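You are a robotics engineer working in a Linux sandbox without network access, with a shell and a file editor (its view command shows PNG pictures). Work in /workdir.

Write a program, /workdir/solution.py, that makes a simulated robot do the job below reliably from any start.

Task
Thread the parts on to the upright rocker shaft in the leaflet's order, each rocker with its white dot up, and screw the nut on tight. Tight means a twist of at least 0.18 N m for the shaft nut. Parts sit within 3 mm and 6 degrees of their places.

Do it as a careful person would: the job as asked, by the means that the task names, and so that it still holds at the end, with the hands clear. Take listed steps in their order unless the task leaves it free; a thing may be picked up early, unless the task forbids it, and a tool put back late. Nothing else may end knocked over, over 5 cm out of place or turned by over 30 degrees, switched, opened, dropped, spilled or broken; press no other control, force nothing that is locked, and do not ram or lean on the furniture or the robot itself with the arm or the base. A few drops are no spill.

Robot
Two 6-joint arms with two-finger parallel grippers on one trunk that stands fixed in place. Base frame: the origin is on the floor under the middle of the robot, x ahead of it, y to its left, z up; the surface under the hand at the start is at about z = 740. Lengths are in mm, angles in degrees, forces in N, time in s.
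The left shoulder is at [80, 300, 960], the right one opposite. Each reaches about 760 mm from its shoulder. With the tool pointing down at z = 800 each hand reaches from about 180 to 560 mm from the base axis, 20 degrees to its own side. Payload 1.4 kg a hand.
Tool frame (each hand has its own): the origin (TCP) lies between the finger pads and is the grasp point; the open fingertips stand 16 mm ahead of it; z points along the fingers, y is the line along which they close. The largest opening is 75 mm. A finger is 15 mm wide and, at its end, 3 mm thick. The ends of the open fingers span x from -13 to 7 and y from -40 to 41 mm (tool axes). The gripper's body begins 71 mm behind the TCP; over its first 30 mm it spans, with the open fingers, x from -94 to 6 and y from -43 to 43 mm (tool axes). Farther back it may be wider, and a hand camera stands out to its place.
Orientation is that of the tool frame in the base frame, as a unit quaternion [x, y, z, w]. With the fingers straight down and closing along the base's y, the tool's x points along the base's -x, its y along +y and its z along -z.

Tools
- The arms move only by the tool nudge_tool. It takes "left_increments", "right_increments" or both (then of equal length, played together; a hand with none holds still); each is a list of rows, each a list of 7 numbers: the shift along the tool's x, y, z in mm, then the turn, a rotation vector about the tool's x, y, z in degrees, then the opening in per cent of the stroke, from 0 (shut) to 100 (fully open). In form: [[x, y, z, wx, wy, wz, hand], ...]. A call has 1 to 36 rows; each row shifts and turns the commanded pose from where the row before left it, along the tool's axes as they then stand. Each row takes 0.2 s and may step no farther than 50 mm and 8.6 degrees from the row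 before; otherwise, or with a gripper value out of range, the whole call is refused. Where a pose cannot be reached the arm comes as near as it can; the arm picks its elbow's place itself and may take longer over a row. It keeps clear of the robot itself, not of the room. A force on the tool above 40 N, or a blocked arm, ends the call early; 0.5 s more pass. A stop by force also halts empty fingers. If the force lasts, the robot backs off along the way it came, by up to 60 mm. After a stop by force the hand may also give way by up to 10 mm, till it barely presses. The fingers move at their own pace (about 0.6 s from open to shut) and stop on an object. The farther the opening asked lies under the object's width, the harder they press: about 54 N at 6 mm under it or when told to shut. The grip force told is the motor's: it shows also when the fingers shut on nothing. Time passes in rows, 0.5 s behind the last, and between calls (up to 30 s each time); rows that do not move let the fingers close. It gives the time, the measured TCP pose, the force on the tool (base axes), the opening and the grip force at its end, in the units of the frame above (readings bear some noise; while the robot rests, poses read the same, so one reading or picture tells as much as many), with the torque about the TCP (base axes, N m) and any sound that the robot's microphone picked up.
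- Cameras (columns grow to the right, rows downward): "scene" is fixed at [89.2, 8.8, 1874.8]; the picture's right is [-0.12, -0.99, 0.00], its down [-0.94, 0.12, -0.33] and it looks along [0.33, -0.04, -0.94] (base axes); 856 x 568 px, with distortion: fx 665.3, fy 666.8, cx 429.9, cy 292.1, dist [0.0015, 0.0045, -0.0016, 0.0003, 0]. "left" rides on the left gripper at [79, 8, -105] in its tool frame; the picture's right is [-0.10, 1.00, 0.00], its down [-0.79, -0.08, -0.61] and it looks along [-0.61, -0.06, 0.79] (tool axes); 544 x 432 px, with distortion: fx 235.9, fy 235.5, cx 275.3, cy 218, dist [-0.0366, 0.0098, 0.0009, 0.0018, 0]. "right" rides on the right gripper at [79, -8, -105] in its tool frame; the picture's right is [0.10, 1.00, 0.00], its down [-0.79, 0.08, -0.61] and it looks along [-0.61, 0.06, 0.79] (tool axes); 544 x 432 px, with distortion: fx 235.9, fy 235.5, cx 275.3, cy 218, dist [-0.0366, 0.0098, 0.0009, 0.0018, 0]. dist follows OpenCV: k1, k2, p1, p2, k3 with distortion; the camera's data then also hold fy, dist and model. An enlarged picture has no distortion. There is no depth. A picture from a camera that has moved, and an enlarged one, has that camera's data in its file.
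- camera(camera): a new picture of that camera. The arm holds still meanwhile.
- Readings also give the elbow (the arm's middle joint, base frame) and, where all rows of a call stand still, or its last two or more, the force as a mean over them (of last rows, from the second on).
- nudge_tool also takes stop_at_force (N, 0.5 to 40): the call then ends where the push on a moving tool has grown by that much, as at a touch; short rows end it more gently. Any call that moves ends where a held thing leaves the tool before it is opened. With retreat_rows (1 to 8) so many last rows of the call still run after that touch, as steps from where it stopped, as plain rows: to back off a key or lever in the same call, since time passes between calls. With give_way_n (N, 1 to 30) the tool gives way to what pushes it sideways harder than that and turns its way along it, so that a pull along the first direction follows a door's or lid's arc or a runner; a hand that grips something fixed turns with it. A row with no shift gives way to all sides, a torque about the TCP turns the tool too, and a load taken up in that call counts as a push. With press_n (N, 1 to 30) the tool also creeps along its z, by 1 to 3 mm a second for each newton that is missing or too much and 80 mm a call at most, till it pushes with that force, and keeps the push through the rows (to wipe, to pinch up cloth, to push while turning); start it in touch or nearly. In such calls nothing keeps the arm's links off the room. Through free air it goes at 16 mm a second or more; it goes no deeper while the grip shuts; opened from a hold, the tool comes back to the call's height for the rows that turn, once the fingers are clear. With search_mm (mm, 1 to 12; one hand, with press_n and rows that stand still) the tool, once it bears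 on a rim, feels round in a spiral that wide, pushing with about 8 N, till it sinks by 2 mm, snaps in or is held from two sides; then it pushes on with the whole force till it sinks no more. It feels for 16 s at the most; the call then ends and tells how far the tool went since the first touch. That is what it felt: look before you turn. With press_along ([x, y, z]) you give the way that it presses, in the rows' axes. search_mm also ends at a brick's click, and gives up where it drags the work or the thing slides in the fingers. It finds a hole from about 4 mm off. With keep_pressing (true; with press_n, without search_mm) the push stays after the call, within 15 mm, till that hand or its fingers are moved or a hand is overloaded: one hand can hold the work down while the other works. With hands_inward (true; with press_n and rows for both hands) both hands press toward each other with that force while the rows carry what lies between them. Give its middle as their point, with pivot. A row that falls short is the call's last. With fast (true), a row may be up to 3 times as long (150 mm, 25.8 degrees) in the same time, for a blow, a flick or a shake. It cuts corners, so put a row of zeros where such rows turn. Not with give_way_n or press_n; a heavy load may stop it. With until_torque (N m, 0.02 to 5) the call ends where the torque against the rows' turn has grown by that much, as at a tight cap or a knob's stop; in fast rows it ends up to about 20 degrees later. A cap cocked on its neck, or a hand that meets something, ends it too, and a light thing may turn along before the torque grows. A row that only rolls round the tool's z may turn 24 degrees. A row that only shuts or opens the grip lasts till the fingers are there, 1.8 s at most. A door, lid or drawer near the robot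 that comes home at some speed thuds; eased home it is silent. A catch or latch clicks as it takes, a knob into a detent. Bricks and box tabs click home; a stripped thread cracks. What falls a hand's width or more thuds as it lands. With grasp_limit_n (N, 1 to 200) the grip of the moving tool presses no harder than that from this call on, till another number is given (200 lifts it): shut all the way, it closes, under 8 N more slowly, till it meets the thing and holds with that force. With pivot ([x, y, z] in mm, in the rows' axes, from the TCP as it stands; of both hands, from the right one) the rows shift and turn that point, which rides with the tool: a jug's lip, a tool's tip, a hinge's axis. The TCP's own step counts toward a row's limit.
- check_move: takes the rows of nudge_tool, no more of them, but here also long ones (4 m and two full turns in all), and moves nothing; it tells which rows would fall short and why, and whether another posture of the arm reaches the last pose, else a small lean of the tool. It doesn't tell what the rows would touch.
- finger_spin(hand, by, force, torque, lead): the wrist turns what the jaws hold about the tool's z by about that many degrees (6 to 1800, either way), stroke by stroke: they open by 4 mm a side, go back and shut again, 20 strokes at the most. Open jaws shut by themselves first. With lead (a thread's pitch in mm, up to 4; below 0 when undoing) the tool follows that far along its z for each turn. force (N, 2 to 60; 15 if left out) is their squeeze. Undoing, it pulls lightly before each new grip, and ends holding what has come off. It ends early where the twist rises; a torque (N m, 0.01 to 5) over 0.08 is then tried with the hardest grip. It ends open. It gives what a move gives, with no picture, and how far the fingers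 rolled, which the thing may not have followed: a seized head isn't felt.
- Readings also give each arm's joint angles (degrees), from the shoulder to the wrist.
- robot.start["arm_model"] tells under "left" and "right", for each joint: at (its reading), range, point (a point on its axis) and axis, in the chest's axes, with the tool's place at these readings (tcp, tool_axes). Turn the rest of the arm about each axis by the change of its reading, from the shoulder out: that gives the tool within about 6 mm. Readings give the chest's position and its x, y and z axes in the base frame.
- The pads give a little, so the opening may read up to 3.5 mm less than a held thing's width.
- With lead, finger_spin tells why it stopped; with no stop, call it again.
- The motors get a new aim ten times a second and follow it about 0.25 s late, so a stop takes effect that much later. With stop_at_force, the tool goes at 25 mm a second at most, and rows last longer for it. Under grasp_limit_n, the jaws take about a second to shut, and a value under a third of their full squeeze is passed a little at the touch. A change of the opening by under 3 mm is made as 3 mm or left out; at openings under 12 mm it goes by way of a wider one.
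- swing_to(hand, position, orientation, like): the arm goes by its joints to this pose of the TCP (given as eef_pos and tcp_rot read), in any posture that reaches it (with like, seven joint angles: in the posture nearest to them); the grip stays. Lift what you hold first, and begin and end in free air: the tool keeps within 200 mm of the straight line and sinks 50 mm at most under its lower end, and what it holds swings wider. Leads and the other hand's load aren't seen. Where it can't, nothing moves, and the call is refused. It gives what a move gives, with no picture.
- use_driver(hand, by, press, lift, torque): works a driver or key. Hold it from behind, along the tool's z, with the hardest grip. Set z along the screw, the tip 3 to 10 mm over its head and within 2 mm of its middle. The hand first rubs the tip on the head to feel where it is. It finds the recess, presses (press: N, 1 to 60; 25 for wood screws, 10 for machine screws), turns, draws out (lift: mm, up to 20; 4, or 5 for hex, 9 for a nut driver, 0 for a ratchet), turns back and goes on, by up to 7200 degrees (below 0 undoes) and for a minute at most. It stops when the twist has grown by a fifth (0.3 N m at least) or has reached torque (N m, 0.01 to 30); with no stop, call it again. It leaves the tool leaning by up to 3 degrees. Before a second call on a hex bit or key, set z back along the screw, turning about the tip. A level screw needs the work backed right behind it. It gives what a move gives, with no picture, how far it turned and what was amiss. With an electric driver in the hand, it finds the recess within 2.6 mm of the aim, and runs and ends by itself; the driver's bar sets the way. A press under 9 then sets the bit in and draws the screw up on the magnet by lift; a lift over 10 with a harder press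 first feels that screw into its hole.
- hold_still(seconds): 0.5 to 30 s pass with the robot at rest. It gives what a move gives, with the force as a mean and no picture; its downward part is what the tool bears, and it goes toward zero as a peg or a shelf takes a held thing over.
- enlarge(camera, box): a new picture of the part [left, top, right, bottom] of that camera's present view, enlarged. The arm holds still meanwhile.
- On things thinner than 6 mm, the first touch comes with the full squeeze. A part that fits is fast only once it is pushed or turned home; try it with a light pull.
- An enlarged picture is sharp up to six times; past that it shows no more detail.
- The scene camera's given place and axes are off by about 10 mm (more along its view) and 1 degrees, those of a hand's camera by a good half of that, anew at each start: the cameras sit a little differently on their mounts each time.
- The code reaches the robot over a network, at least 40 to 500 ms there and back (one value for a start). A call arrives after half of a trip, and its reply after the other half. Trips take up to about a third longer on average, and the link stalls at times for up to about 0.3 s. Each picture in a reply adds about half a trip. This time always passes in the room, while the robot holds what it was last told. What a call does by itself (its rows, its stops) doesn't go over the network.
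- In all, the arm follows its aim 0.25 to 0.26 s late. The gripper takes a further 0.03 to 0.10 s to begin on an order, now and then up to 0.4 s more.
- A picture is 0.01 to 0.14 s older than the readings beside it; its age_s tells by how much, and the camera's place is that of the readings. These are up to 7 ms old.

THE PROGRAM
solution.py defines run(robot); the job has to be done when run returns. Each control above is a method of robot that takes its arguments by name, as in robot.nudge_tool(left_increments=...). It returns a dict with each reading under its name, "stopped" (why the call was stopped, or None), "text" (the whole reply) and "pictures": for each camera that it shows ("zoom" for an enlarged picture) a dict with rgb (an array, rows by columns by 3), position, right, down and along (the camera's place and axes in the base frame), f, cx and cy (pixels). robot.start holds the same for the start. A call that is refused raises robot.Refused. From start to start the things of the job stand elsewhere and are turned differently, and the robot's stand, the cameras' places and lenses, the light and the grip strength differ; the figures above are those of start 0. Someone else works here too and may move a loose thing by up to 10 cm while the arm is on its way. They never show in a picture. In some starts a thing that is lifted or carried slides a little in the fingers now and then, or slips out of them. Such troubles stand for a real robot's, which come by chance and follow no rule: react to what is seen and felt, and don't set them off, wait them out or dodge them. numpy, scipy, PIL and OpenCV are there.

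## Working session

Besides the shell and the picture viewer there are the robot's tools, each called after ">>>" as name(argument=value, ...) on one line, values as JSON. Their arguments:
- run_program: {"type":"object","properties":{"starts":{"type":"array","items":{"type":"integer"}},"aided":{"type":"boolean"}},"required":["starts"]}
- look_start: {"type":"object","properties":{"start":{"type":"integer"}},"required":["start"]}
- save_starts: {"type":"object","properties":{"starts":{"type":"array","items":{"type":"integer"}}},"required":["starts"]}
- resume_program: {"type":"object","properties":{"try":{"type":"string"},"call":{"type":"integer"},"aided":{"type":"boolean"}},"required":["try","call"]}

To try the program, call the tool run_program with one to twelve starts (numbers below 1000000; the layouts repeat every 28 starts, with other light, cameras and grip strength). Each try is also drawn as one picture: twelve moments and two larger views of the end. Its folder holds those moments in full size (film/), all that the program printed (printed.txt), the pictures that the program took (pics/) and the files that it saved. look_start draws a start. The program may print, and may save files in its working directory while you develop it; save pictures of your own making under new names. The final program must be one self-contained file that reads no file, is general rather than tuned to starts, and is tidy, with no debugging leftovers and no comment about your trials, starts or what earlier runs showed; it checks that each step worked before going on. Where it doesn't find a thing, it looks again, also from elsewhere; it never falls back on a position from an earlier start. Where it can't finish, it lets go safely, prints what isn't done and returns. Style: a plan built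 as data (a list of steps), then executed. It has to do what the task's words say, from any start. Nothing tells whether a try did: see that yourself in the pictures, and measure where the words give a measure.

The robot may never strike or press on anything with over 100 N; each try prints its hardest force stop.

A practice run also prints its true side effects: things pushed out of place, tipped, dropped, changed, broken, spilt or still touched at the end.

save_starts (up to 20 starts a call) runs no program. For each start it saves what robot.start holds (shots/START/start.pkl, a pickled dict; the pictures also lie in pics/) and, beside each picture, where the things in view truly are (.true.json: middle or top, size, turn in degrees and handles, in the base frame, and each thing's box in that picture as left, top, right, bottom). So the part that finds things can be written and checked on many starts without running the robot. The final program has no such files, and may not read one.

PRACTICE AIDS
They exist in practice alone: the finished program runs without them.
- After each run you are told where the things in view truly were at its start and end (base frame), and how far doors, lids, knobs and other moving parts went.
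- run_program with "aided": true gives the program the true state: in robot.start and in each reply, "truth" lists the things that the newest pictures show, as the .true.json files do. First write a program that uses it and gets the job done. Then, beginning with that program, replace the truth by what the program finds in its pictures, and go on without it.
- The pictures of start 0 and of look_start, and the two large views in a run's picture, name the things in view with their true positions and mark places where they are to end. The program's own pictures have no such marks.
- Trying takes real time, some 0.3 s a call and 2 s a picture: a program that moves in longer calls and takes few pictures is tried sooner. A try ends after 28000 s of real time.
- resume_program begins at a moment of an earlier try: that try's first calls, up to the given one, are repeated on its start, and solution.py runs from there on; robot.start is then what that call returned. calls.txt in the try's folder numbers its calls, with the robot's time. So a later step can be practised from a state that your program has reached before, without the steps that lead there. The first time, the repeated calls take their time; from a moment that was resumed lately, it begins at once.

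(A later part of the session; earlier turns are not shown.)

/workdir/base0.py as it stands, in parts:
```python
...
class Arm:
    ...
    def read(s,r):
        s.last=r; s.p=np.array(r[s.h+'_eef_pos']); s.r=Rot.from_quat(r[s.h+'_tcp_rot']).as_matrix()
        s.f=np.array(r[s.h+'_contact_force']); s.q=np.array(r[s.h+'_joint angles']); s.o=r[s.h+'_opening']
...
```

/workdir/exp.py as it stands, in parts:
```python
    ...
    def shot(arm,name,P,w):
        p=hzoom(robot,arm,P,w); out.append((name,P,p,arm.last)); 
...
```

View /workdir/view/a.png

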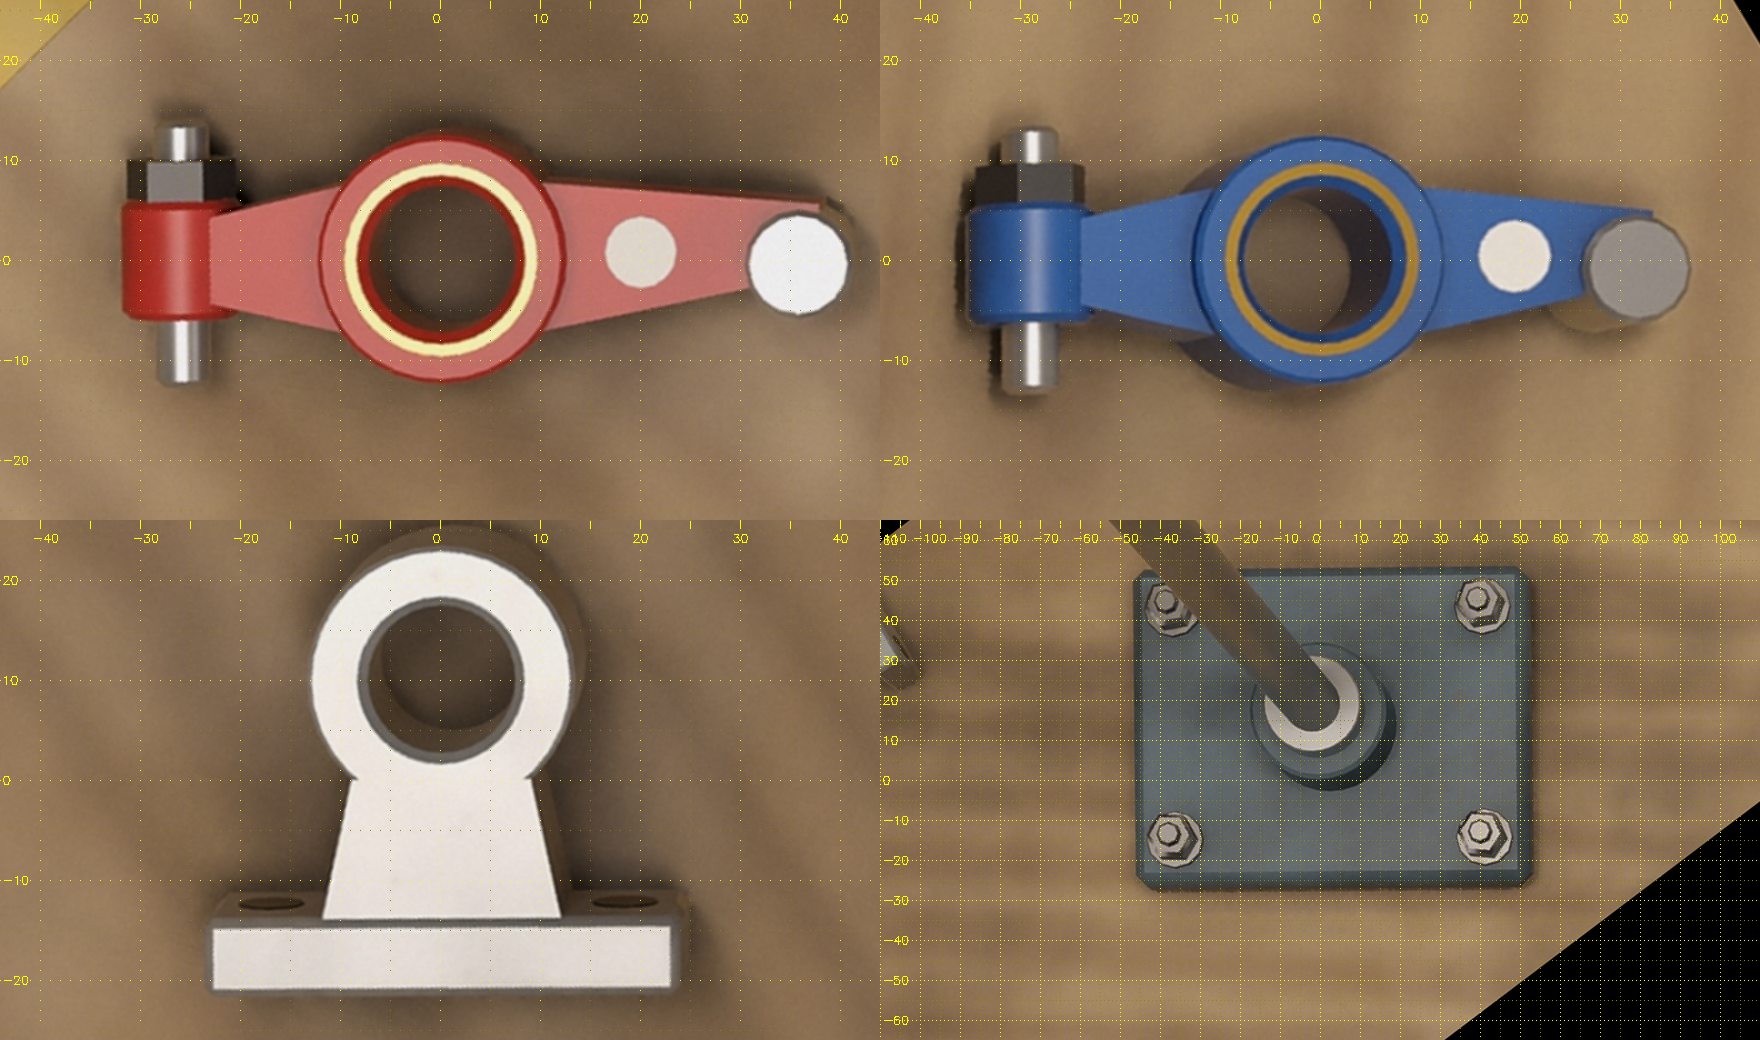

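```bash
mkdir -p /workdir/src; cd /workdir/src; cat > a_geom.py <<'E'
import itertools
import re

import cv2
import numpy as np
from scipy import ndimage
from scipy.optimize import least_squares
from scipy.spatial import ConvexHull, cKDTree
from scipy.spatial.transform import Rotation

UP = np.array([0.0, 0.0, 1.0])


# ---------------------------------------------------------------- poses

def turn(vector):
    """Rotation matrix of a rotation vector in degrees."""
    return cv2.Rodrigues(np.radians(np.asarray(vector, float)))[0]


def turn_vector(matrix):
    return Rotation.from_matrix(matrix[:3, :3]).as_rotvec(degrees=True)


def pose(place=(0, 0, 0), axes=np.eye(3)):
    result = np.eye(4)
    result[:3, :3], result[:3, 3] = axes, place
    return result


def level(place, yaw=0.0):
    return pose(place, turn([0, 0, yaw]))


def inverse(frame):
    return pose(-frame[:3, :3].T @ frame[:3, 3], frame[:3, :3].T)


def carry(frame, points):
    return np.asarray(points, float) @ frame[:3, :3].T + frame[:3, 3]


def moved(frame, shift=(0, 0, 0), spin=(0, 0, 0)):
    """The frame shifted, and turned about its own origin, both in the outer axes."""
    return pose(frame[:3, 3] + shift, turn(spin) @ frame[:3, :3])


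def yaw_of(frame):
    return np.degrees(np.arctan2(frame[1, 0], frame[0, 0]))


def tilt_of(frame):
    return np.degrees(np.arccos(np.clip(frame[2, 2], -1, 1)))


def wrap(angle):
    return (angle + 180.0) % 360.0 - 180.0


def unit(vectors):
    return vectors / (np.linalg.norm(vectors, axis=-1, keepdims=True) + 1e-12)


def norm(vectors):
    return np.linalg.norm(vectors, axis=-1)

E
cat > b_shapes.py <<'E'

# ---------------------------------------------------------------- shapes

def line_points(a, b, pitch):
    count = max(1, int(round(norm(b - a) / pitch)))
    share = (np.arange(count)[:, None] + 0.5) / count
    return a + share * (b - a), np.tile(unit(b - a), (count, 1))


def ring_points(radius, height, pitch):
    angle = np.linspace(0, 2 * np.pi, max(10, int(2 * np.pi * radius / pitch)), endpoint=False)
    c, s = np.cos(angle), np.sin(angle)
    return np.c_[radius * c, radius * s, np.full_like(c, height)], np.c_[-s, c, 0 * c]


class Turned:
    """A solid of revolution about its z; outer and inner are lists of (radius, height)."""

    def __init__(self, outer, inner=None, frame=np.eye(4), rims=None):
        self.outer = np.array(outer, float)
        self.inner = None if inner is None else np.array(inner, float)
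        self.frame = frame
        self.rims = list(outer) + list(inner or []) if rims is None else rims

    def edges(self, eye, pitch):
        found = [ring_points(r, h, pitch) for r, h in self.rims]
        away, bearing = np.hypot(eye[0], eye[1]), np.arctan2(eye[1], eye[0])
        for (r0, h0), (r1, h1) in zip(self.outer, self.outer[1:]):
            cosine = (r0 + (r1 - r0) / (h1 - h0) * (eye[2] - h0)) / (away + 1e-9)
            if abs(cosine) < 1 and h1 - h0 > 1.5:
                for angle in bearing + np.arccos(cosine) * np.array([1, -1]):
                    c, s = np.cos(angle), np.sin(angle)
                    found.append(line_points(np.array([r0 * c, r0 * s, h0]), np.array([r1 * c, r1 * s, h1]), pitch))
        return found

    def holds(self, points):
        radius, height = np.hypot(points[..., 0], points[..., 1]), points[..., 2]
        inside = (height > self.outer[0, 1] + 0.05) & (height < self.outer[-1, 1] - 0.05)
        inside &= radius < np.interp(height, self.outer[:, 1], self.outer[:, 0]) - 0.1
        if self.inner is not None:
            inside &= radius > np.interp(height, self.inner[:, 1], self.inner[:, 0]) + 0.1
        return inside


class Block:
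    """The convex hull of some corners."""

    def __init__(self, corners, frame=np.eye(4), drawn=True):
        self.corners, self.frame = np.array(corners, float), frame
        hull = ConvexHull(self.corners)
        self.planes = np.unique(hull.equations.round(5), axis=0)
        self.creases = [self.corners[np.delete(hull.simplices[i], k)]
                        for i, others in enumerate(hull.neighbors) for k, j in enumerate(others)
                        if drawn and i < j and hull.equations[i, :3] @ hull.equations[j, :3] < 0.95]

    def edges(self, eye, pitch):
        return [line_points(a, b, pitch) for a, b in self.creases if norm(b - a) > 2.5]

    def holds(self, points):
        return (points @ self.planes[:, :3].T + self.planes[:, 3]).max(-1) < -0.05


class Spot:
    """A painted circle in its xy plane."""

    def __init__(self, radius, frame):
        self.radius, self.frame = radius, frame

    def edges(self, eye, pitch):
        return [ring_points(self.radius, 0.0, pitch)]

    def holds(self, points):
        return np.zeros(points.shape[:-1], bool)


def prism(outline, low, high, **options):
    return Block([(x, y, z) for x, y in outline for z in (low, high)], **options)


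def bevelled(half, bevel, frame):
    """A box with all its edges bevelled."""
    return Block([sign * (np.array(half) - bevel * (1 - np.eye(3)[axis]))
                  for sign in np.array(list(itertools.product((1, -1), repeat=3))) for axis in range(3)], frame)


def bush(radius, height, bevel, bore=7.4, lead=0.8, rims=None):
    return Turned([(radius - bevel, 0), (radius, bevel), (radius, height - bevel), (radius - bevel, height)],
                  [(bore + lead, 0), (bore, lead), (bore, height - lead), (bore + lead, height)], rims=rims)


def rocker(nose):
    across = pose((-27, 0, 7), turn([-90, 0, 0]))
    return [bush(12.5, 14, 0.8, rims=[(12.5, 0.8), (12.5, 13.2), (7.4, 13.2), (7.4, 0.8), (8.4, 14), (9.7, 14)]),
            prism([(8, 7.9), (nose + 2, 5), (nose + 2, -1.8), (8, -7.6)], 1, 13),
            prism([(-8, 7.7), (-27, 3.6), (-27, -3.6), (-8, -7.7)], 2, 12),
            Turned([(5, 0.5), (5, 13.0), (4.5, 13.5)], frame=pose((nose, -0.5, 0)), rims=[(5, 0.5), (4.8, 13.4)]),
            Spot(3.5, pose((11.5 + nose * 0.24, 0.6, 13.05))),
            Turned([(6, -6), (6, 6)], frame=across),
            Turned([(5.2, 6), (5.2, 10)], frame=across, rims=[(5.2, 10)]),
            Turned([(2.5, -13), (2.5, 14)], frame=across)]


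def pedestal():
    holes = [Spot(3.3, pose((x, y, 9), turn([90, 0, 0]))) for x in (-17.5, 17.5) for y in (-23.9, -32.1)]
    return [bush(14, 18, 1.0), prism([(9, -10), (12, -24), (-12, -24), (-9, -10)], 0.2, 17.8),
            bevelled((24, 4, 9), 1.0, pose((0, -28, 9)))] + holes


def spring():
    return [Turned([(11, 0), (11, 19.5), (10.5, 20)], [(7.6, 0), (7.6, 19.5), (8.1, 20)],
                   rims=[(10.9, 0.3), (10.8, 19.8), (7.8, 19.8), (7.6, 0)])]


def nut():
    return [Turned([(12.8, 0), (13.9, 1.0), (13.9, 11.5), (12.8, 14)], [(5, 0), (5, 13), (6, 14)],
                   rims=[(12.8, 14), (6, 14), (5, 13), (5, 0), (12.8, 0)])]


SEAT, SHOULDER, TIP = 22.0, 207.0, 224.0


def plate():
    bolts = [Turned([(6.5, 8), (6.5, 9), (2.5, 16)], frame=pose((x, y, 0)), rims=[(6.5, 8.5), (2.5, 15.5)])
             for x in (-39, 39) for y in (-29, 29)]
    return [bevelled((50, 40, 4), 2.5, pose((0, 0, 4))), Turned([(16, 8), (16, 18)]),
            Turned([(12, 18), (12, SEAT)])] + bolts


def shaft(start=SEAT):
    return [Turned([(7, start), (7, SHOULDER), (5, SHOULDER + 2.5), (5, TIP - 2), (3.8, TIP)],
                   rims=[(7, SHOULDER), (3.8, TIP)])]


def placed(shape, frame):
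    """The solids of a shape as (solid, frame) pairs."""
    return [(solid, frame @ solid.frame) for solid in shape]


def outline(solids, eye, pitch, screens=()):
    """Points and tangents on those edges of the solids that can be seen from the eye."""
    points, tangents = [], []
    for solid, frame in solids:
        for p, t in solid.edges(carry(inverse(frame), eye), pitch):
            points.append(carry(frame, p))
            tangents.append(t @ frame[:3, :3].T)
    points, tangents = np.vstack(points), np.vstack(tangents)
    steps = np.r_[0.4, 0.8, 1.4, 2.2, 3.2, np.arange(4.5, 30, 2), np.arange(32, 90, 5)]
    for solid, frame in list(solids) + list(screens):
        back = inverse(frame)
        start = carry(back, points)
        way = unit(carry(back, eye) - start)
        seen = ~solid.holds(start[:, None] + steps[:, None] * way[:, None]).any(1)
        points, tangents = points[seen], tangents[seen]
    return points, tangents

E
cat > c_fit.py <<'E'

# ---------------------------------------------------------------- fitting shapes to pictures

class Picture:
    """A picture without distortion, and the pose of its camera."""

    def __init__(self, shot, frame=None):
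        self.rgb = np.ascontiguousarray(shot["rgb"])
        self.f, self.middle = shot["f"], np.array([shot["cx"], shot["cy"]], float)
        if shot.get("dist") is not None:
            given = np.array([[self.f, 0, shot["cx"]], [0, shot.get("fy", self.f), shot["cy"]], [0, 0, 1]])
            square = given.copy()
            square[1, 1] = self.f
            maps = cv2.initUndistortRectifyMap(given, np.array(shot["dist"], float), None, square,
                                               self.rgb.shape[1::-1], cv2.CV_32FC1)
            self.rgb = cv2.remap(self.rgb, *maps, cv2.INTER_CUBIC, borderMode=cv2.BORDER_REPLICATE)
        self.frame = camera_pose(shot) if frame is None else frame
        self.size = np.array(self.rgb.shape[1::-1])
        self._slopes = {}

    def project(self, points):
        local = carry(inverse(self.frame), points)
        return self.f * local[..., :2] / np.maximum(local[..., 2:], 1.0) + self.middle

    def shows(self, pixels, border=2):
        return ((pixels >= border) & (pixels <= self.size - 1 - border)).all(-1)

    def scale(self, point):
        """Pixels to the millimetre at a point."""
        return self.f / max(carry(inverse(self.frame), point)[2], 20.0)

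    def normals(self, points, tangents):
        pixels = self.project(points)
        along = unit(self.project(points + 0.1 * tangents) - pixels)
        return pixels, np.c_[-along[:, 1], along[:, 0]]

    def slopes(self, blur, shrink=1):
        """The colour structure tensor (xx, xy, yy), relative to the local brightness."""
        if (blur, shrink) not in self._slopes:
            image = cv2.GaussianBlur(self.rgb.astype(np.float32), (0, 0), blur * shrink)[::shrink, ::shrink]
            light = cv2.GaussianBlur(image.mean(2), (0, 0), 6)[..., None] + 15
            gx, gy = (cv2.Scharr(image, -1, dx, 1 - dx) / (32 * light) for dx in (1, 0))
            self._slopes[blur, shrink] = np.dstack([(gx * gx).sum(2), (gx * gy).sum(2), (gy * gy).sum(2)])
        return self._slopes[blur, shrink]

    def grain(self, blur, shrink=1):
        """Edge directions as doubled angles, of length one where an edge is distinct."""
        xx, xy, yy = self.slopes(blur, shrink).transpose(2, 0, 1)
        floor = 3 * np.median(xx + yy) + 0.012 ** 2
        return np.dstack([xx - yy, 2 * xy]) / (xx + yy + floor)[..., None]


def camera_pose(shot):
    axes = np.array([shot["right"], shot["down"], shot["along"]], float).T
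    return pose(shot["position"], Rotation.from_matrix(axes).as_matrix())


def sample(image, pixels):
    flat = pixels.reshape(-1, 1, 2).astype(np.float32)
    parts = [cv2.remap(image, flat[i:i + 30000], None, cv2.INTER_LINEAR) for i in range(0, len(flat), 30000)]
    return np.concatenate(parts).reshape(pixels.shape[:-1] + image.shape[2:])


def doubled(normals):
    return np.c_[normals[:, 0] ** 2 - normals[:, 1] ** 2, 2 * normals[:, 0] * normals[:, 1]].astype(np.float32)


def search(picture, solids, guesses, reach, screens=(), detail=2.0, pitch=1.5, keep=1):
    """Slides each guessed pose up to reach mm across the picture; gives the best (score, pose) pairs."""
    eye = picture.frame[:3, 3]
    scale = picture.scale(guesses[0][:3, 3])
    shrink = max(1, int(round(scale / detail)))
    span = int(np.ceil(reach * scale / shrink))
    field = np.pad(picture.grain(0.8, shrink), ((2 * span + 1,) * 2,) * 2 + ((0, 0),))
    limit = np.array(field.shape[1::-1]) - 2 * span - 1
    results, known = [], {}
    for guess in guesses:
        key = tuple((carry(inverse(guess), eye) / norm(eye - guess[:3, 3]) * 6).round())
        if key not in known:
            known[key] = outline(solids, carry(inverse(guess), eye), pitch,
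                                 [(s, inverse(guess) @ f) for s, f in screens])
        points, tangents = known[key]
        pixels, normals = picture.normals(carry(guess, points), tangents @ guess[:3, :3].T)
        corners = np.round(pixels / shrink).astype(int) + span + 1
        usable = ((corners >= 0) & (corners <= limit)).all(1)
        total = np.zeros((2 * span + 1,) * 2, np.float32)
        for (u, v), weight in zip(corners[usable], doubled(normals)[usable]):
            total += field[v:v + 2 * span + 1, u:u + 2 * span + 1] @ weight
        v, u = np.unravel_index(total.argmax(), total.shape)
        shift = np.array([u - span, v - span, 0]) * shrink / picture.scale(guess[:3, 3])
        count = max(picture.shows(pixels).sum(), 0.5 * len(points), 1)
        results.append((total.max() / count, moved(guess, picture.frame[:3, :3] @ shift)))
    return sorted(results, key=lambda result: -result[0])[:keep]


def nearest_edges(picture, pixels, normals, reach):
    """For each pixel the offset along its normal to the likeliest edge, and how distinct that is."""
    offsets = np.arange(-reach - 0.5, reach + 0.6, 0.5)
    tensor = sample(picture.slopes(0.8), pixels[:, None] + offsets[:, None] * normals[:, None])
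    nx, ny = normals[:, :1], normals[:, 1:]
    across = np.maximum(tensor[..., 0] * nx * nx + 2 * tensor[..., 1] * nx * ny + tensor[..., 2] * ny * ny, 0)
    whole = tensor[..., 0] + tensor[..., 2]
    strength = np.sqrt(across)
    distinct = np.clip(2 * across - whole, 0, None) / (whole + 0.03 ** 2)
    peak = (strength[:, 1:-1] >= strength[:, :-2]) & (strength[:, 1:-1] > strength[:, 2:])
    merit = peak * distinct[:, 1:-1] * strength[:, 1:-1] ** 0.3 * np.exp(-(offsets[1:-1] / reach) ** 2 * 1.5)
    best, rows = merit.argmax(1) + 1, np.arange(len(pixels))
    window = np.clip(best[:, None] + np.arange(-2, 3), 0, len(offsets) - 1)
    mass = np.clip(strength[rows[:, None], window] - 0.6 * strength[rows, best, None], 0, None) + 1e-9
    return (mass * offsets[window]).sum(1) / mass.sum(1), distinct[rows, best] * (merit.max(1) > 0)


def refine(pictures, solids, start, slack, screens=(), prior=None, pitch=1.0, reaches=(5, 4, 3, 2.5, 2, 2, 2)):
    """Draws a pose on to the edges in the pictures; slack (3 shifts, 3 turns) is the prior's spread.
    Gives the pose and the share of the outline that lies on edges."""
    frame, prior = start, start if prior is None else prior
    stiffness = np.diag(1 / np.maximum(np.array(slack, float), 1e-3) ** 2)
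    for number, reach in enumerate(reaches):
        if number in (0, 3):
            seen = [outline(solids, carry(inverse(frame), p.frame[:3, 3]), pitch,
                            [(s, inverse(frame) @ f) for s, f in screens]) for p in pictures]
        matrix = stiffness.copy()
        pull = stiffness @ np.r_[prior[:3, 3] - frame[:3, 3], turn_vector(prior @ inverse(frame))]
        hits = count = 0
        for picture, (points, tangents) in zip(pictures, seen):
            points = carry(frame, points)
            pixels, normals = picture.normals(points, tangents @ frame[:3, :3].T)
            inside = picture.shows(pixels, reach + 1)
            if not inside.any():
                continue
            points, pixels, normals = points[inside], pixels[inside], normals[inside]
            offset, distinct = nearest_edges(picture, pixels, normals, reach)
            local = carry(inverse(picture.frame), points)
            rate = np.c_[normals, -(normals * local[:, :2]).sum(1) / local[:, 2]] * picture.f / local[:, 2:]
            rate = rate @ picture.frame[:3, :3].T
            rate = np.c_[rate, np.radians(np.cross(points - frame[:3, 3], rate))]
            weight = distinct / (1 + (offset / (0.4 * reach)) ** 2) / 2.0 ** 2
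            matrix += (rate.T * weight) @ rate
            pull += (rate.T * weight) @ offset
            hits += (np.minimum(2 * distinct, 1) * (np.abs(offset) < 1.3)).sum()
            count += len(offset)
        step = np.linalg.solve(matrix, pull)
        frame = moved(frame, step[:3], step[3:])
    return frame, hits / max(count, 30)

E
cd ..; cat > dev.py <<'E'
import glob,pickle,json,sys,time
for f in sorted(glob.glob('/workdir/src/[a-y]_*.py')): exec(compile(open(f).read(),f,'exec'))
np.set_printoptions(precision=2,suppress=True,linewidth=200)
def draw(pic,solids,T,k=2,screens=(),gamma=.6,crop=True,im=None,col=(0,255,0),pitch=1.0):
    P,_=outline(solids,carry(inverse(T),pic.frame[:3,3]),pitch,[(s,inverse(T)@f) for s,f in screens]); uv=pic.project(carry(T,P))
    if im is None:
        im=(255*(pic.rgb[:,:,::-1]/255.)**gamma).astype(np.uint8); im=cv2.resize(im,None,fx=k,fy=k,interpolation=cv2.INTER_CUBIC)
    for u,v in uv[pic.shows(uv)]: cv2.circle(im,(int(round((u+.5)*k-.5)),int(round((v+.5)*k-.5))),1 if k>1 else 0,col,-1)
    if crop and pic.shows(uv).any():
        uv=uv[pic.shows(uv)]; a=np.maximum(uv.min(0)-12,0)*k; b=(uv.max(0)+12)*k; im=im[int(a[1]):int(b[1]),int(a[0]):int(b[0])]
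    return im
def sheet(ims,out='/workdir/view/a.png',W=1700):
    rows=[[]]
    for im in ims:
        if sum(i.shape[1] for i in rows[-1])+im.shape[1]>W and rows[-1]: rows.append([])
        rows[-1].append(im[:,:W])
    o=[]
    for r in rows:
        H=max(i.shape[0] for i in r); x=np.hstack([np.pad(i,((0,H-i.shape[0]),(0,0),(0,0))) for i in r]); o.append(np.pad(x,((0,0),(0,W-x.shape[1]),(0,0))))
    cv2.imwrite(out,np.vstack(o))
def load(s): return pickle.load(open(f'/workdir/shots/{s}/start.pkl','rb'))
def truth(s,c='scene'): return json.load(open(f'/workdir/shots/{s}/pics/000_{c}.true.json'))['things']
E
cat > t1.py <<'E'
from dev import *
o=pickle.load(open('runs/007_start2/hand.pkl','rb'))
M={'red':rocker(36),'blue':rocker(32),'ped':pedestal(),'collar':[bush(13,8,.8)],'nut':nut()}
Y={'red':(-167,3.5,0),'blue':(6,1.5,0),'ped':(145,0,-9),'collar':(0,0,0),'nut':(0,0,0)}
ims=[]
for n,P,p,l in o[:6]:
    pic=Picture(p); y,dx,dy=Y[n]; T=level([P[0],P[1],740],y)@pose((-dx,-dy,0)); S=placed(M[n],np.eye(4))
    t=time.time(); way=unit(T[:3,3]-pic.frame[:3,3])
    G=[moved(T,way*d,[0,0,a]) for d in(0,-10,-5,5,10) for a in (0,-4,4)]
    (sc,T1),=search(pic,S,G,20); t1=time.time()
    T2,q=refine([pic],S,T1,[10]*3+[5]*3,reaches=(8,6,5,4,3,2.5,2,2,2))
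    print(n,round(sc,2),round(q,2),T2[:3,3]-T[:3,3],turn_vector(T2@inverse(T)),t1-t,time.time()-t1)
    ims.append(draw(pic,S,T2,k=2)[::-1,::-1])
sheet(ims,W=1850)
E
python3 t1.py
```

```text
red 0.72 0.74 [-6.31  5.68 -7.95] [0.75 2.46 1.25] 0.06331467628479004 0.05675339698791504
red 0.66 0.57 [-6.09 -0.66 -3.24] [1.39 2.85 1.95] 0.06072854995727539 0.05335664749145508
ped 0.63 0.64 [-4.86 -3.3  -5.45] [0.18 3.08 1.41] 0.061270713806152344 0.0610654354095459
blue 0.68 0.65 [-5.49 -5.9  -2.65] [0.4  2.97 0.75] 0.05597949028015137 0.04852557182312012
collar 0.75 0.75 [-7.04 -5.98 -1.39] [1.56 2.97 0.59] 0.024982929229736328 0.03097391128540039
nut 0.73 0.68 [-9.84 -5.47 -2.03] [ 0.65  2.45 -5.74] 0.022545576095581055 0.02850198745727539
```

View /workdir/view/a.png

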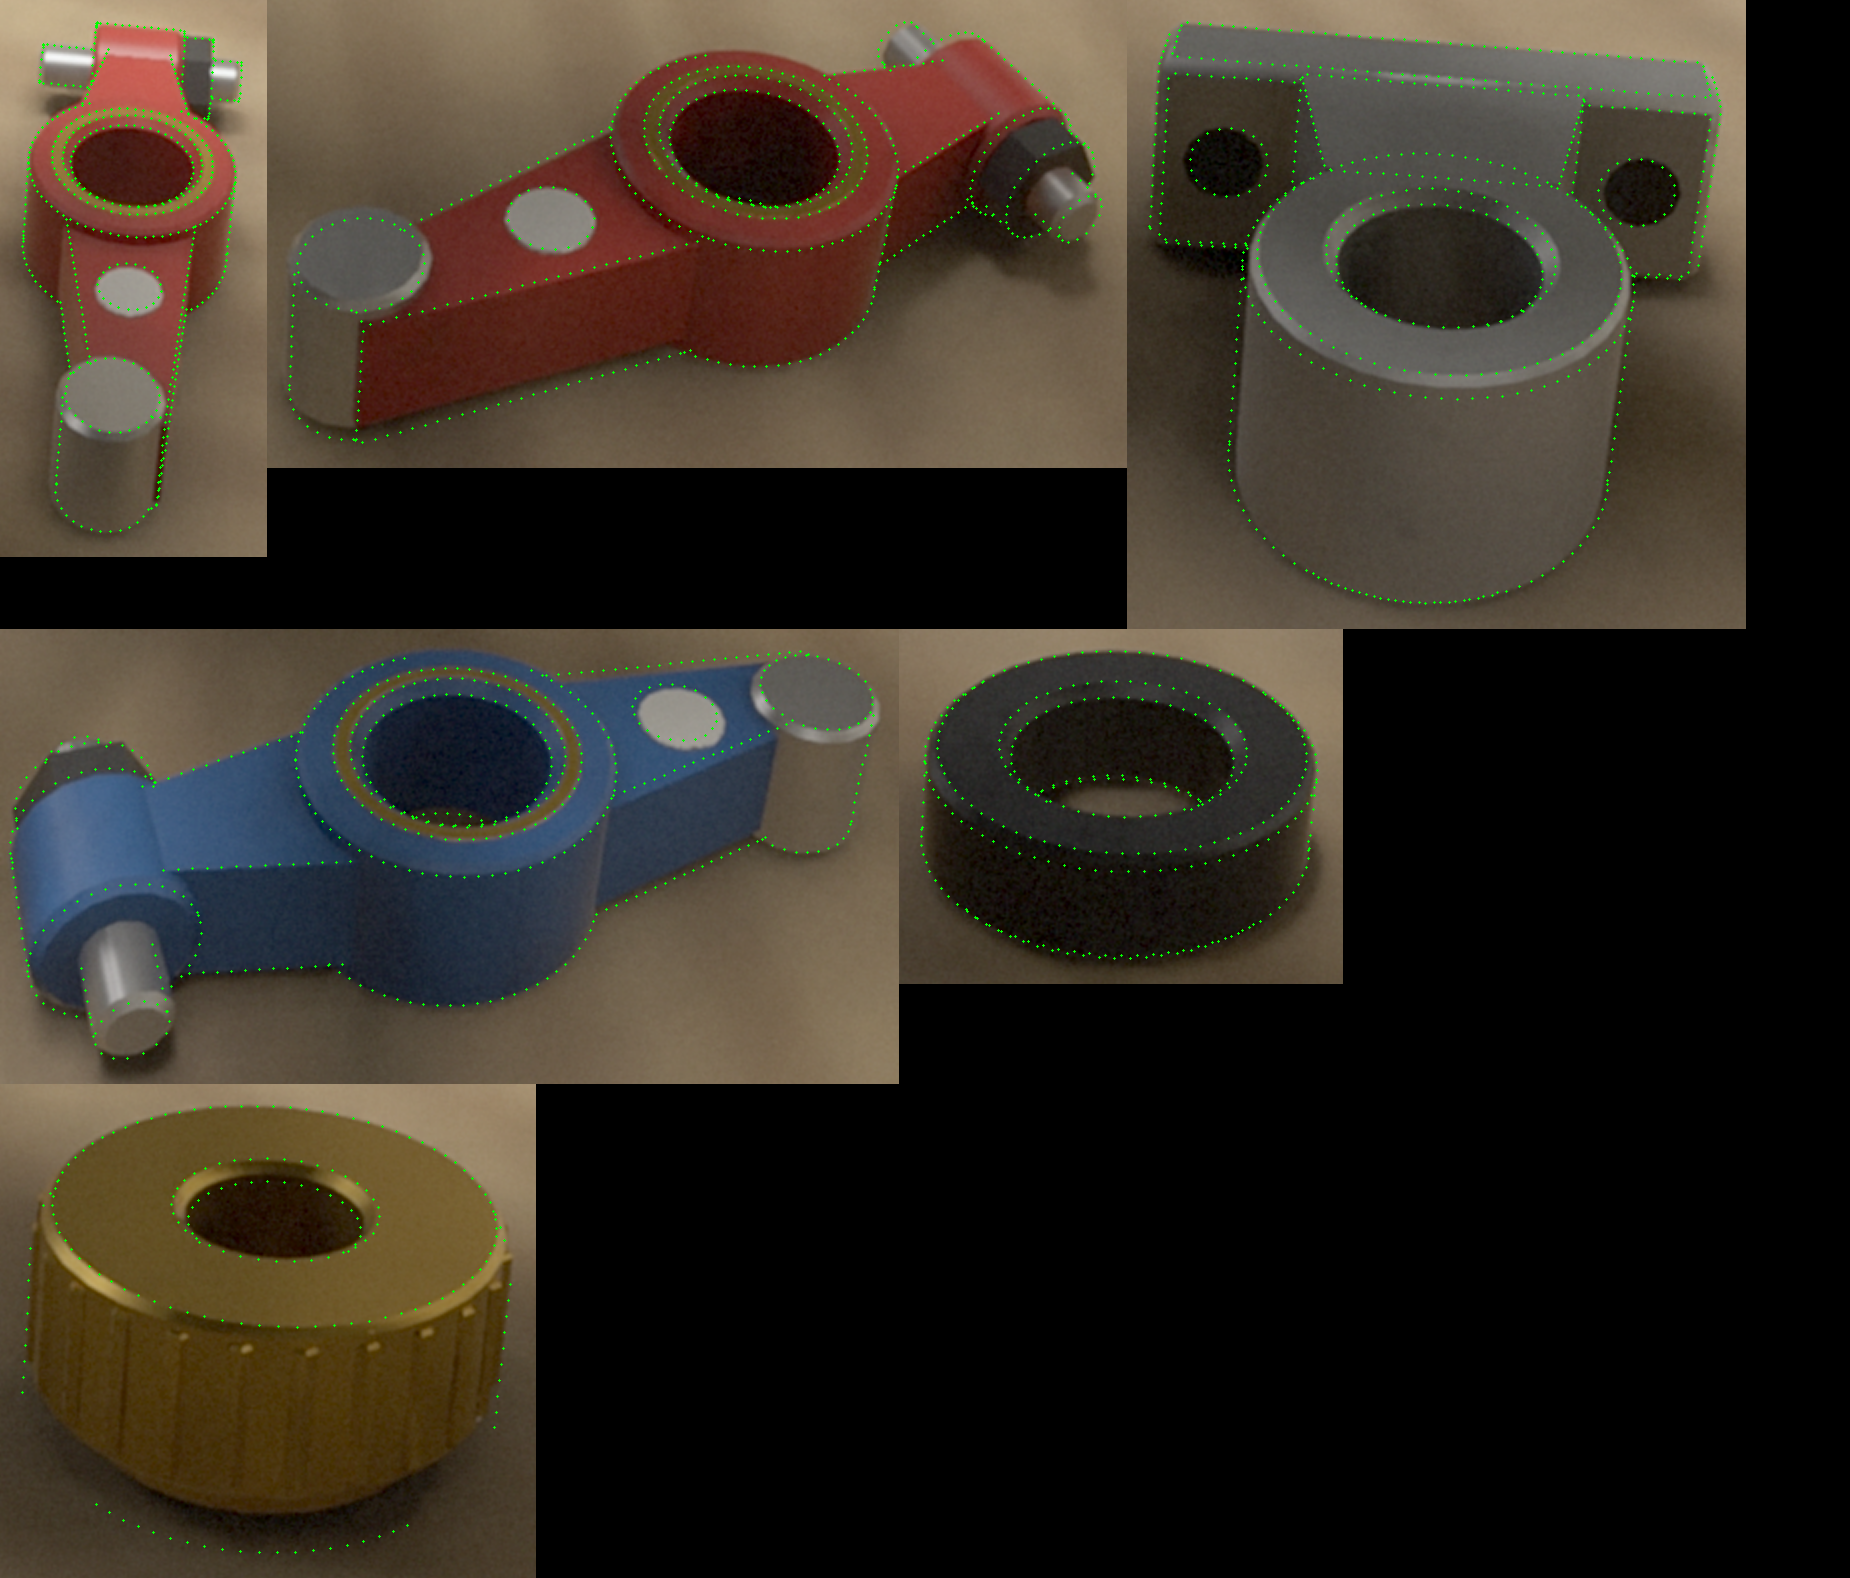

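```bash
cd /workdir; cat > tune.py <<'E'
from dev import *
def m_rocker(p,nose):
    across = pose((p['ax'], 0, 7), turn([-90, 0, 0])); R=p['R']; b=p['b']; B=p['B']; l=p['l']
    return [bush(R, 14, b, B, l, rims=[(R, b), (R, 14-b), (B, 14-l), (B, l), (p['r1'], 14), (p['r2'], 14)]),
            prism([(8, p['n1']), (nose + p['ne'], p['n2']), (nose + p['ne'], p['n3']), (8, p['n4'])], 14-p['nz'], p['nz']),
            prism([(-8, p['t1']), (-27, p['t2']), (-27, -p['t2']), (-8, -p['t1'])], 14-p['tz'], p['tz']),
            Turned([(p['rr'], 14-p['rz']), (p['rr'], p['rz'])], frame=pose((nose+p['rx'], p['ry'], 0))),
            Spot(p['dr'], pose((p['dx'] + (nose-32)*p['dk'], p['dy'], p['nz']+.05))),
            Turned([(p['ar'], -p['al']), (p['ar'], p['al'])], frame=across),
            Turned([(p['hr'], p['al']), (p['hr'], p['hl'])], frame=across, rims=[(p['hr'], p['hl'])]),
            Turned([(p['sr'], p['s0']), (p['sr'], p['s1'])], frame=across)]
PR=dict(ax=-27,R=12.5,b=.7,B=7.4,l=.8,r1=8.4,r2=9.7,n1=7.9,ne=2,n2=5,n3=-1.8,n4=-7.6,nz=12.5,t1=7.7,t2=3.6,tz=12,rr=5,rz=13.2,rx=0,ry=-.5,dr=3.5,dx=19.2,dk=.22,dy=.6,ar=6,al=6,hr=5.2,hl=10,sr=2.5,s0=-13,s1=14)
def m_ped(p):
    holes = [Spot(p['hr'], pose((x, y, 9), turn([90, 0, 0]))) for x in (-p['hx'], p['hx']) for y in (p['fy']+p['fw']+.1, p['fy']-p['fw']-.1)]
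    R=p['R'];b=p['b'];B=p['B'];l=p['l']
    return [bush(R, 18, b,B,l,rims=[(R,b),(R-b,18),(R,18-b),(B,l),(B,18-l),(B+l,18)]), prism([(p['n1'], -10), (p['n2'], -24), (-p['n2'], -24), (-p['n1'], -10)], 18-p['nz'], p['nz']),
            bevelled((p['fx'], p['fw'], p['fz']), p['fb'], pose((0, p['fy'], 9)))] + holes
PP=dict(hr=3.3,hx=17.5,fy=-28,fw=4,R=13.7,b=.7,B=7.4,l=.8,n1=9,n2=12,nz=17.5,fx=24,fz=9,fb=1)
def m_collar(p): return [bush(p['R'],8,p['b'],p['B'],p['l'])]
PC=dict(R=13,b=.8,B=7.4,l=.8)
def m_nut(p):
    return [Turned([(p['r0'],0),(p['r0'],p['h']),(p['R'],p['h']+.01),(p['R'],p['h2']),(p['rt'],14)],[(p['B'],0),(p['B'],14-p['l']),(p['B']+p['l'],14)],rims=[(p['r0'],0),(p['R'],p['h']+.01),(p['rt'],14),(p['B']+p['l'],14),(p['B'],14-p['l']),(p['B'],0)])]
PN=dict(r0=10,h=4,R=13.7,h2=12.8,rt=12.8,B=5.1,l=.8)
def m_spring(p):
    return [Turned([(p['R'], 0), (p['R'], 19.5), (p['rt'], 20)], [(p['B'], 0), (p['B'], 19.5), (p['bt'], 20)], rims=[(p['R'], 0), (p['rt'], 20), (p['bt'], 20), (p['B'], 0)])]
PS=dict(R=11,rt=10.8,B=7.6,bt=7.8)
def merit(pic,S,T):
    P,D=outline(S,carry(inverse(T),pic.frame[:3,3]),0.7); uv,n=pic.normals(carry(T,P),D@T[:3,:3].T); k=pic.shows(uv,5)
    off,d=nearest_edges(pic,uv[k],n[k],3); return (np.minimum(2*d,1)*np.exp(-off**2/2/.9**2)).mean()
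def tune(P,data,rounds=(.3,.2,.2,.1,.1),fixed=()):
    # data: list of [pic, maker, T, slack]
    for st in rounds:
        for d in data: d[2],_=refine([d[0]],placed(d[1](P),np.eye(4)),d[2],d[3],reaches=(3,2.5,2,2),prior=d[4])
        f=lambda P: sum(merit(d[0],placed(d[1](P),np.eye(4)),d[2]) for d in data)/len(data)
        best=f(P)
        for k in P:
            if k in fixed: continue
            s=st*(.2 if k=='dk' else 1)
            for sg in (1,-1):
                ok=False
                while True:
                    Q=dict(P); Q[k]=round(P[k]+sg*s,2); v=f(Q)
                    if v>best+1e-4: best=v;P[k]=Q[k];ok=True
                    else: break
                if ok: break
        print(round(best,3),P,flush=True) if st==rounds[-1] else None
    return P
if __name__=='__main__':
    sc=pickle.load(open('runs/007_start2/scene.pkl','rb')); o=pickle.load(open('runs/007_start2/hand.pkl','rb'))
    MK={'exhaust rocker':(lambda p:m_rocker(p,36),PR,(3.5,0)),'inlet rocker':(lambda p:m_rocker(p,32),PR,(1.5,0)),'shaft pedestal':(m_ped,PP,(0,-9)),'end collar':(m_collar,PC,(0,0)),'shaft nut':(m_nut,PN,(0,0)),'spacer spring':(m_spring,PS,(0,0))}
    D={}
    for t,p in sc[:-1]:
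        mk,P,(dx,dy)=MK[t['name']]; pic=Picture(p); T=level([*t['centre'][:2],740],t['yaw'])@pose((-dx,-dy,0)); S=placed(mk(P),np.eye(4))
        (s,T1),=search(pic,S,[T],25); sl=[30,30,10,1,1,3]
        T2,q=refine([pic],S,T1,sl,prior=T); print(t['name'],round(s,2),round(q,2),T2[:3,3]-T[:3,3],turn_vector(T2@inverse(T)))
        D.setdefault(id(P),(P,[]))[1].append([pic,mk,T2,sl,T])
    N={'red':('exhaust rocker',-167),'blue':('inlet rocker',6),'ped':('shaft pedestal',145),'collar':('end collar',0),'nut':('shaft nut',0)}
    for n,c,p,l in o[:6]:
        mk,P,(dx,dy)=MK[N[n][0]]; pic=Picture(p); T=level([c[0],c[1],740],N[n][1])@pose((-dx,-dy,0)); S=placed(mk(P),np.eye(4)); way=unit(T[:3,3]-pic.frame[:3,3])
        T=moved(T,[-6,-3,-3],[.7,2.8,1])
        (s,T1),=search(pic,S,[moved(T,way*d) for d in(0,-10,-5,5,10)],20); sl=[10,10,10,1,1,3]
        T2,q=refine([pic],S,T1,sl,reaches=(8,6,5,4,3,2.5,2,2,2))
        D[id(P)][1]+= [[pic,mk,T2,sl,T]]*2
    for P,data in D.values(): tune(P,data,rounds=(.3,.2,.2,.15,.1),fixed=('rx',) if P is PR else ('R',) if P is PC else ('fx',))
E
time python3 tune.py
```

```text
inlet rocker 0.81 0.78 [ 8.92  8.41 -1.81] [-0.03  0.24  0.46]
shaft pedestal 0.76 0.72 [ 9.89  7.75 -8.37] [-0.69  0.23  0.02]
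exhaust rocker 0.74 0.8 [13.81  8.31 -5.27] [ 0.49 -0.8   0.45]
spacer spring 0.94 0.77 [ 12.21   9.91 -16.85] [ 0.81 -1.03 -0.08]
inlet rocker 0.78 0.72 [ 6.76  9.3  -4.08] [-0.62 -0.37  0.01]
shaft pedestal 0.68 0.67 [12.39  8.39 -9.04] [-0.19 -0.67  0.18]
exhaust rocker 0.76 0.79 [12.47 10.27 -4.25] [-0.27 -0.66  0.1 ]
spacer spring 0.94 0.75 [ 12.32  14.21 -26.51] [ 0.78 -0.85  0.6 ]
inlet rocker 0.78 0.81 [10.01  8.92 -2.98] [-0.33 -0.77 -0.04]
shaft pedestal 0.74 0.77 [ 10.7    9.83 -10.91] [-0.32 -1.02 -0.03]
exhaust rocker 0.8 0.79 [10.62 11.47 -1.02] [-0.74  0.15 -0.47]
end collar 0.96 0.89 [ 9.45  8.96 -3.19] [-0.12 -0.64  0.06]
shaft nut 0.81 0.81 [-5.33  3.53 32.95] [ 0.86 -1.72  0.  ]Traceback (most recent call last):
  File "/workdir/tune.py", line 63, in <module>
    D[id(P)][1]+= [[pic,mk,T2,sl,T]]*2
    ~~~~~~~~^^^
TypeError: 'tuple' object does not support item assignment

real	0m1.384s
user	0m1.426s
sys	0m0.159s
```

```bash
cd /workdir; python3 - <<'E'
s=open('tune.py').read()
s=s.replace("D[id(P)][1]+= [[pic,mk,T2,sl,T]]*2","D[id(P)][1].extend([[pic,mk,T2,sl,T]]*3)")
s=s.replace("    N={'red'","""    al=[d for P,dd in D.values() for d in dd]; H={id(PR):14,id(PP):18,id(PC):8,id(PN):14,id(PS):20}; hs=[H[k] for k,(P,dd) in D.items() for d in dd]
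    C0=al[0][0].frame.copy(); obs=np.array([unit(carry(inverse(C0),carry(d[2],[0,0,h]))) for d,h in zip(al,hs)]); W=np.array([carry(d[4],[0,0,h]) for d,h in zip(al,hs)])
    r=least_squares(lambda x:np.r_[((unit(carry(inverse(moved(C0,x[:3],x[3:])),W))-obs)*1100/.4).ravel(),x[:3]/10,x[3:]],np.zeros(6)); print(r.x,np.abs(r.fun[:-6]).max()*.4)
    C=moved(C0,r.x[:3],r.x[3:]); pickle.dump(C,open('C2.pkl','wb'))
    for d in al: d[0].frame=C; d[3]=[3,3,.01,.01,.01,1]; d[2]=refine([d[0]],placed(d[1]([P for P,dd in D.values() if any(x is d for x in dd)][0]),np.eye(4)),d[4],d[3],reaches=(6,5,4,3,2,2))[0]
    N={'red'""")
s=s.replace("fixed=('rx',) if P is PR else ('R',) if P is PC else ('fx',)","fixed=()").replace("print(t['name'],round(s,2),round(q,2),T2[:3,3]-T[:3,3],turn_vector(T2@inverse(T)))","")
open('tune.py','w').write(s)
E
time python3 tune.py
```

```text
[-6.52 -7.46 13.07  0.03  0.4  -0.54] 0.72262870125651
0.753 {'ax': -27, 'R': 12.5, 'b': 0.5, 'B': 7.4, 'l': 1.05, 'r1': 8.5, 'r2': 9.7, 'n1': 7.7, 'ne': 2.2, 'n2': 5, 'n3': -2.1, 'n4': -7.8, 'nz': 12.05, 't1': 8.0, 't2': 3.6, 'tz': 11.95, 'rr': 5.3, 'rz': 13.45, 'rx': 0.1, 'ry': -0.5, 'dr': 3.65, 'dx': 19.05, 'dk': 0.22, 'dy': 0.4, 'ar': 6.1, 'al': 5.25, 'hr': 4.9, 'hl': 10.1, 'sr': 2.8, 's0': -12.4, 's1': 13.3}
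0.737 {'hr': 3.35, 'hx': 18.0, 'fy': -28, 'fw': 4, 'R': 13.6, 'b': 0.6, 'B': 7.4, 'l': 1.1, 'n1': 9.05, 'n2': 12, 'nz': 18.1, 'fx': 24.1, 'fz': 9, 'fb': 1}
0.835 {'R': 10.6, 'rt': 10.8, 'B': 7.7, 'bt': 8.05}
0.755 {'R': 13, 'b': 0.6, 'B': 7.4, 'l': 0.8}
0.69 {'r0': 10.1, 'h': 4.45, 'R': 13.7, 'h2': 12.65, 'rt': 12.8, 'B': 5.2, 'l': 0.55}
real	1m34.770s
user	1m32.656s
sys	0m1.303s
```

```bash
cd /workdir; python3 - <<'E'
import re
s=open('src/b_shapes.py').read()
a=s.index('def bush('); b=s.index('SEAT, SHOULDER')
s=s[:a]+'''def bush(radius, height, bevel, lead, rims=None):
    return Turned([(radius - bevel, 0), (radius, bevel), (radius, height - bevel), (radius - bevel, height)],
                  [(7.4 + lead, 0), (7.4, lead), (7.4, height - lead), (7.4 + lead, height)], rims=rims)


def rocker(nose):
    across = pose((-27, 0, 7), turn([-90, 0, 0]))
    return [bush(12.5, 14, 0.5, 1.0, [(12.5, 0.5), (12.5, 13.5), (7.4, 13), (7.4, 1), (8.5, 14), (9.7, 14)]),
            prism([(8, 7.7), (nose + 2.2, 5), (nose + 2.2, -2.1), (8, -7.8)], 2, 12),
            prism([(-8, 8), (-27, 3.6), (-27, -3.6), (-8, -8)], 2, 12),
            Turned([(5.3, 0.55), (5.3, 13.45)], frame=pose((nose, -0.5, 0))),
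            Spot(3.6, pose((12 + nose * 0.22, 0.4, 12.05))),
            Turned([(6.1, -5.4), (6.1, 5.4)], frame=across),
            Turned([(4.9, 5.4), (4.9, 10)], frame=across, rims=[(4.9, 10)]),
            Turned([(2.8, -12.4), (2.8, 13.3)], frame=across)]


def pedestal():
    holes = [Spot(3.35, pose((x, y, 9), turn([90, 0, 0]))) for x in (-18, 18) for y in (-23.9, -32.1)]
    return [bush(13.6, 18, 0.6, 1.0, [(13.6, 0.6), (13, 18), (13.6, 17.4), (7.4, 1), (7.4, 17), (8.4, 18)]),
            prism([(9, -10), (12, -24), (-12, -24), (-9, -10)], 0, 18),
            bevelled((24, 4, 9), 1.0, pose((0, -28, 9)))] + holes


def spring():
    return [Turned([(10.7, 0), (10.7, 20)], [(7.7, 0), (7.7, 19.5), (8, 20)],
                   rims=[(10.7, 0), (10.8, 20), (8, 20), (7.7, 0)])]


def collar():
    return [bush(13, 8, 0.6, 0.8)]


def nut():
    return [Turned([(10, 0), (10, 4.4), (13.7, 4.45), (13.7, 12.7), (12.8, 14)], [(5.2, 0), (5.2, 13.4), (5.8, 14)],
                   rims=[(10, 0), (13.7, 4.45), (12.8, 14), (5.8, 14), (5.2, 13.4), (5.2, 0)])]


'''+s[b:]
open('src/b_shapes.py','w').write(s)
E
cat > t2.py <<'E'
from dev import *
sc=pickle.load(open('runs/007_start2/scene.pkl','rb')); o=pickle.load(open('runs/007_start2/hand.pkl','rb')); C=pickle.load(open('C2.pkl','rb'))
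ims=[]
pic=Picture(sc[-1][1],C); S=placed(plate(),np.eye(4)); T=level([400,50,740],-90)
(s,T1),=search(pic,S,[T],15); T2,q=refine([pic],S,T1,[10,10,.01,.01,.01,2],prior=T); print(T2[:3,3],yaw_of(T2),s,q)
SS=placed(plate()+shaft(),np.eye(4))
ims.append(draw(pic,SS,T2,k=2))
pic=Picture(o[7][2]); (s,T1),=search(pic,S,[moved(T,[-5,-3,d],[.7,2.8,1]) for d in(-8,-4,0)],25); T3,q=refine([pic],SS,T1,[10,10,10,3,3,3],reaches=(8,6,5,4,3,2,2)); print(T3[:3,3],turn_vector(T3@inverse(T)),s,q)
ims.append(draw(pic,SS,T3,k=2)[::-1,::-1])
pic=Picture(o[8][2]); S=placed(shaft(),np.eye(4)); T=moved(T,[0,0,0]); top=T@pose((0,0,TIP)); S=placed(shaft(),pose((0,0,-TIP)))
way=unit(top[:3,3]-pic.frame[:3,3])
(s,T1),=search(pic,S,[moved(top,way*d,[.7,2.8,1]) for d in range(-20,21,4)],25); T3,q=refine([pic],S,T1,[10,10,10,1,1,3],reaches=(8,6,5,4,3,2,2)); print(T3[:3,3],turn_vector(T3@inverse(T)),s,q)
ims.append(draw(pic,S,T3,k=2,pitch=.5)[::-1,::-1])
sheet(ims,W=1600)
E
python3 t2.py
```

```text
[405.34  40.53 740.  ] -90.005853492914 0.7825884089873831 0.6322965363605817
[396.42  40.38 732.9 ] [-0.11  2.7   1.  ] 0.39582491321724 0.4603251273398739
[400.02  34.16 961.64] [-0.59  2.56  1.55] 0.37562165 0.9787715669500346
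```

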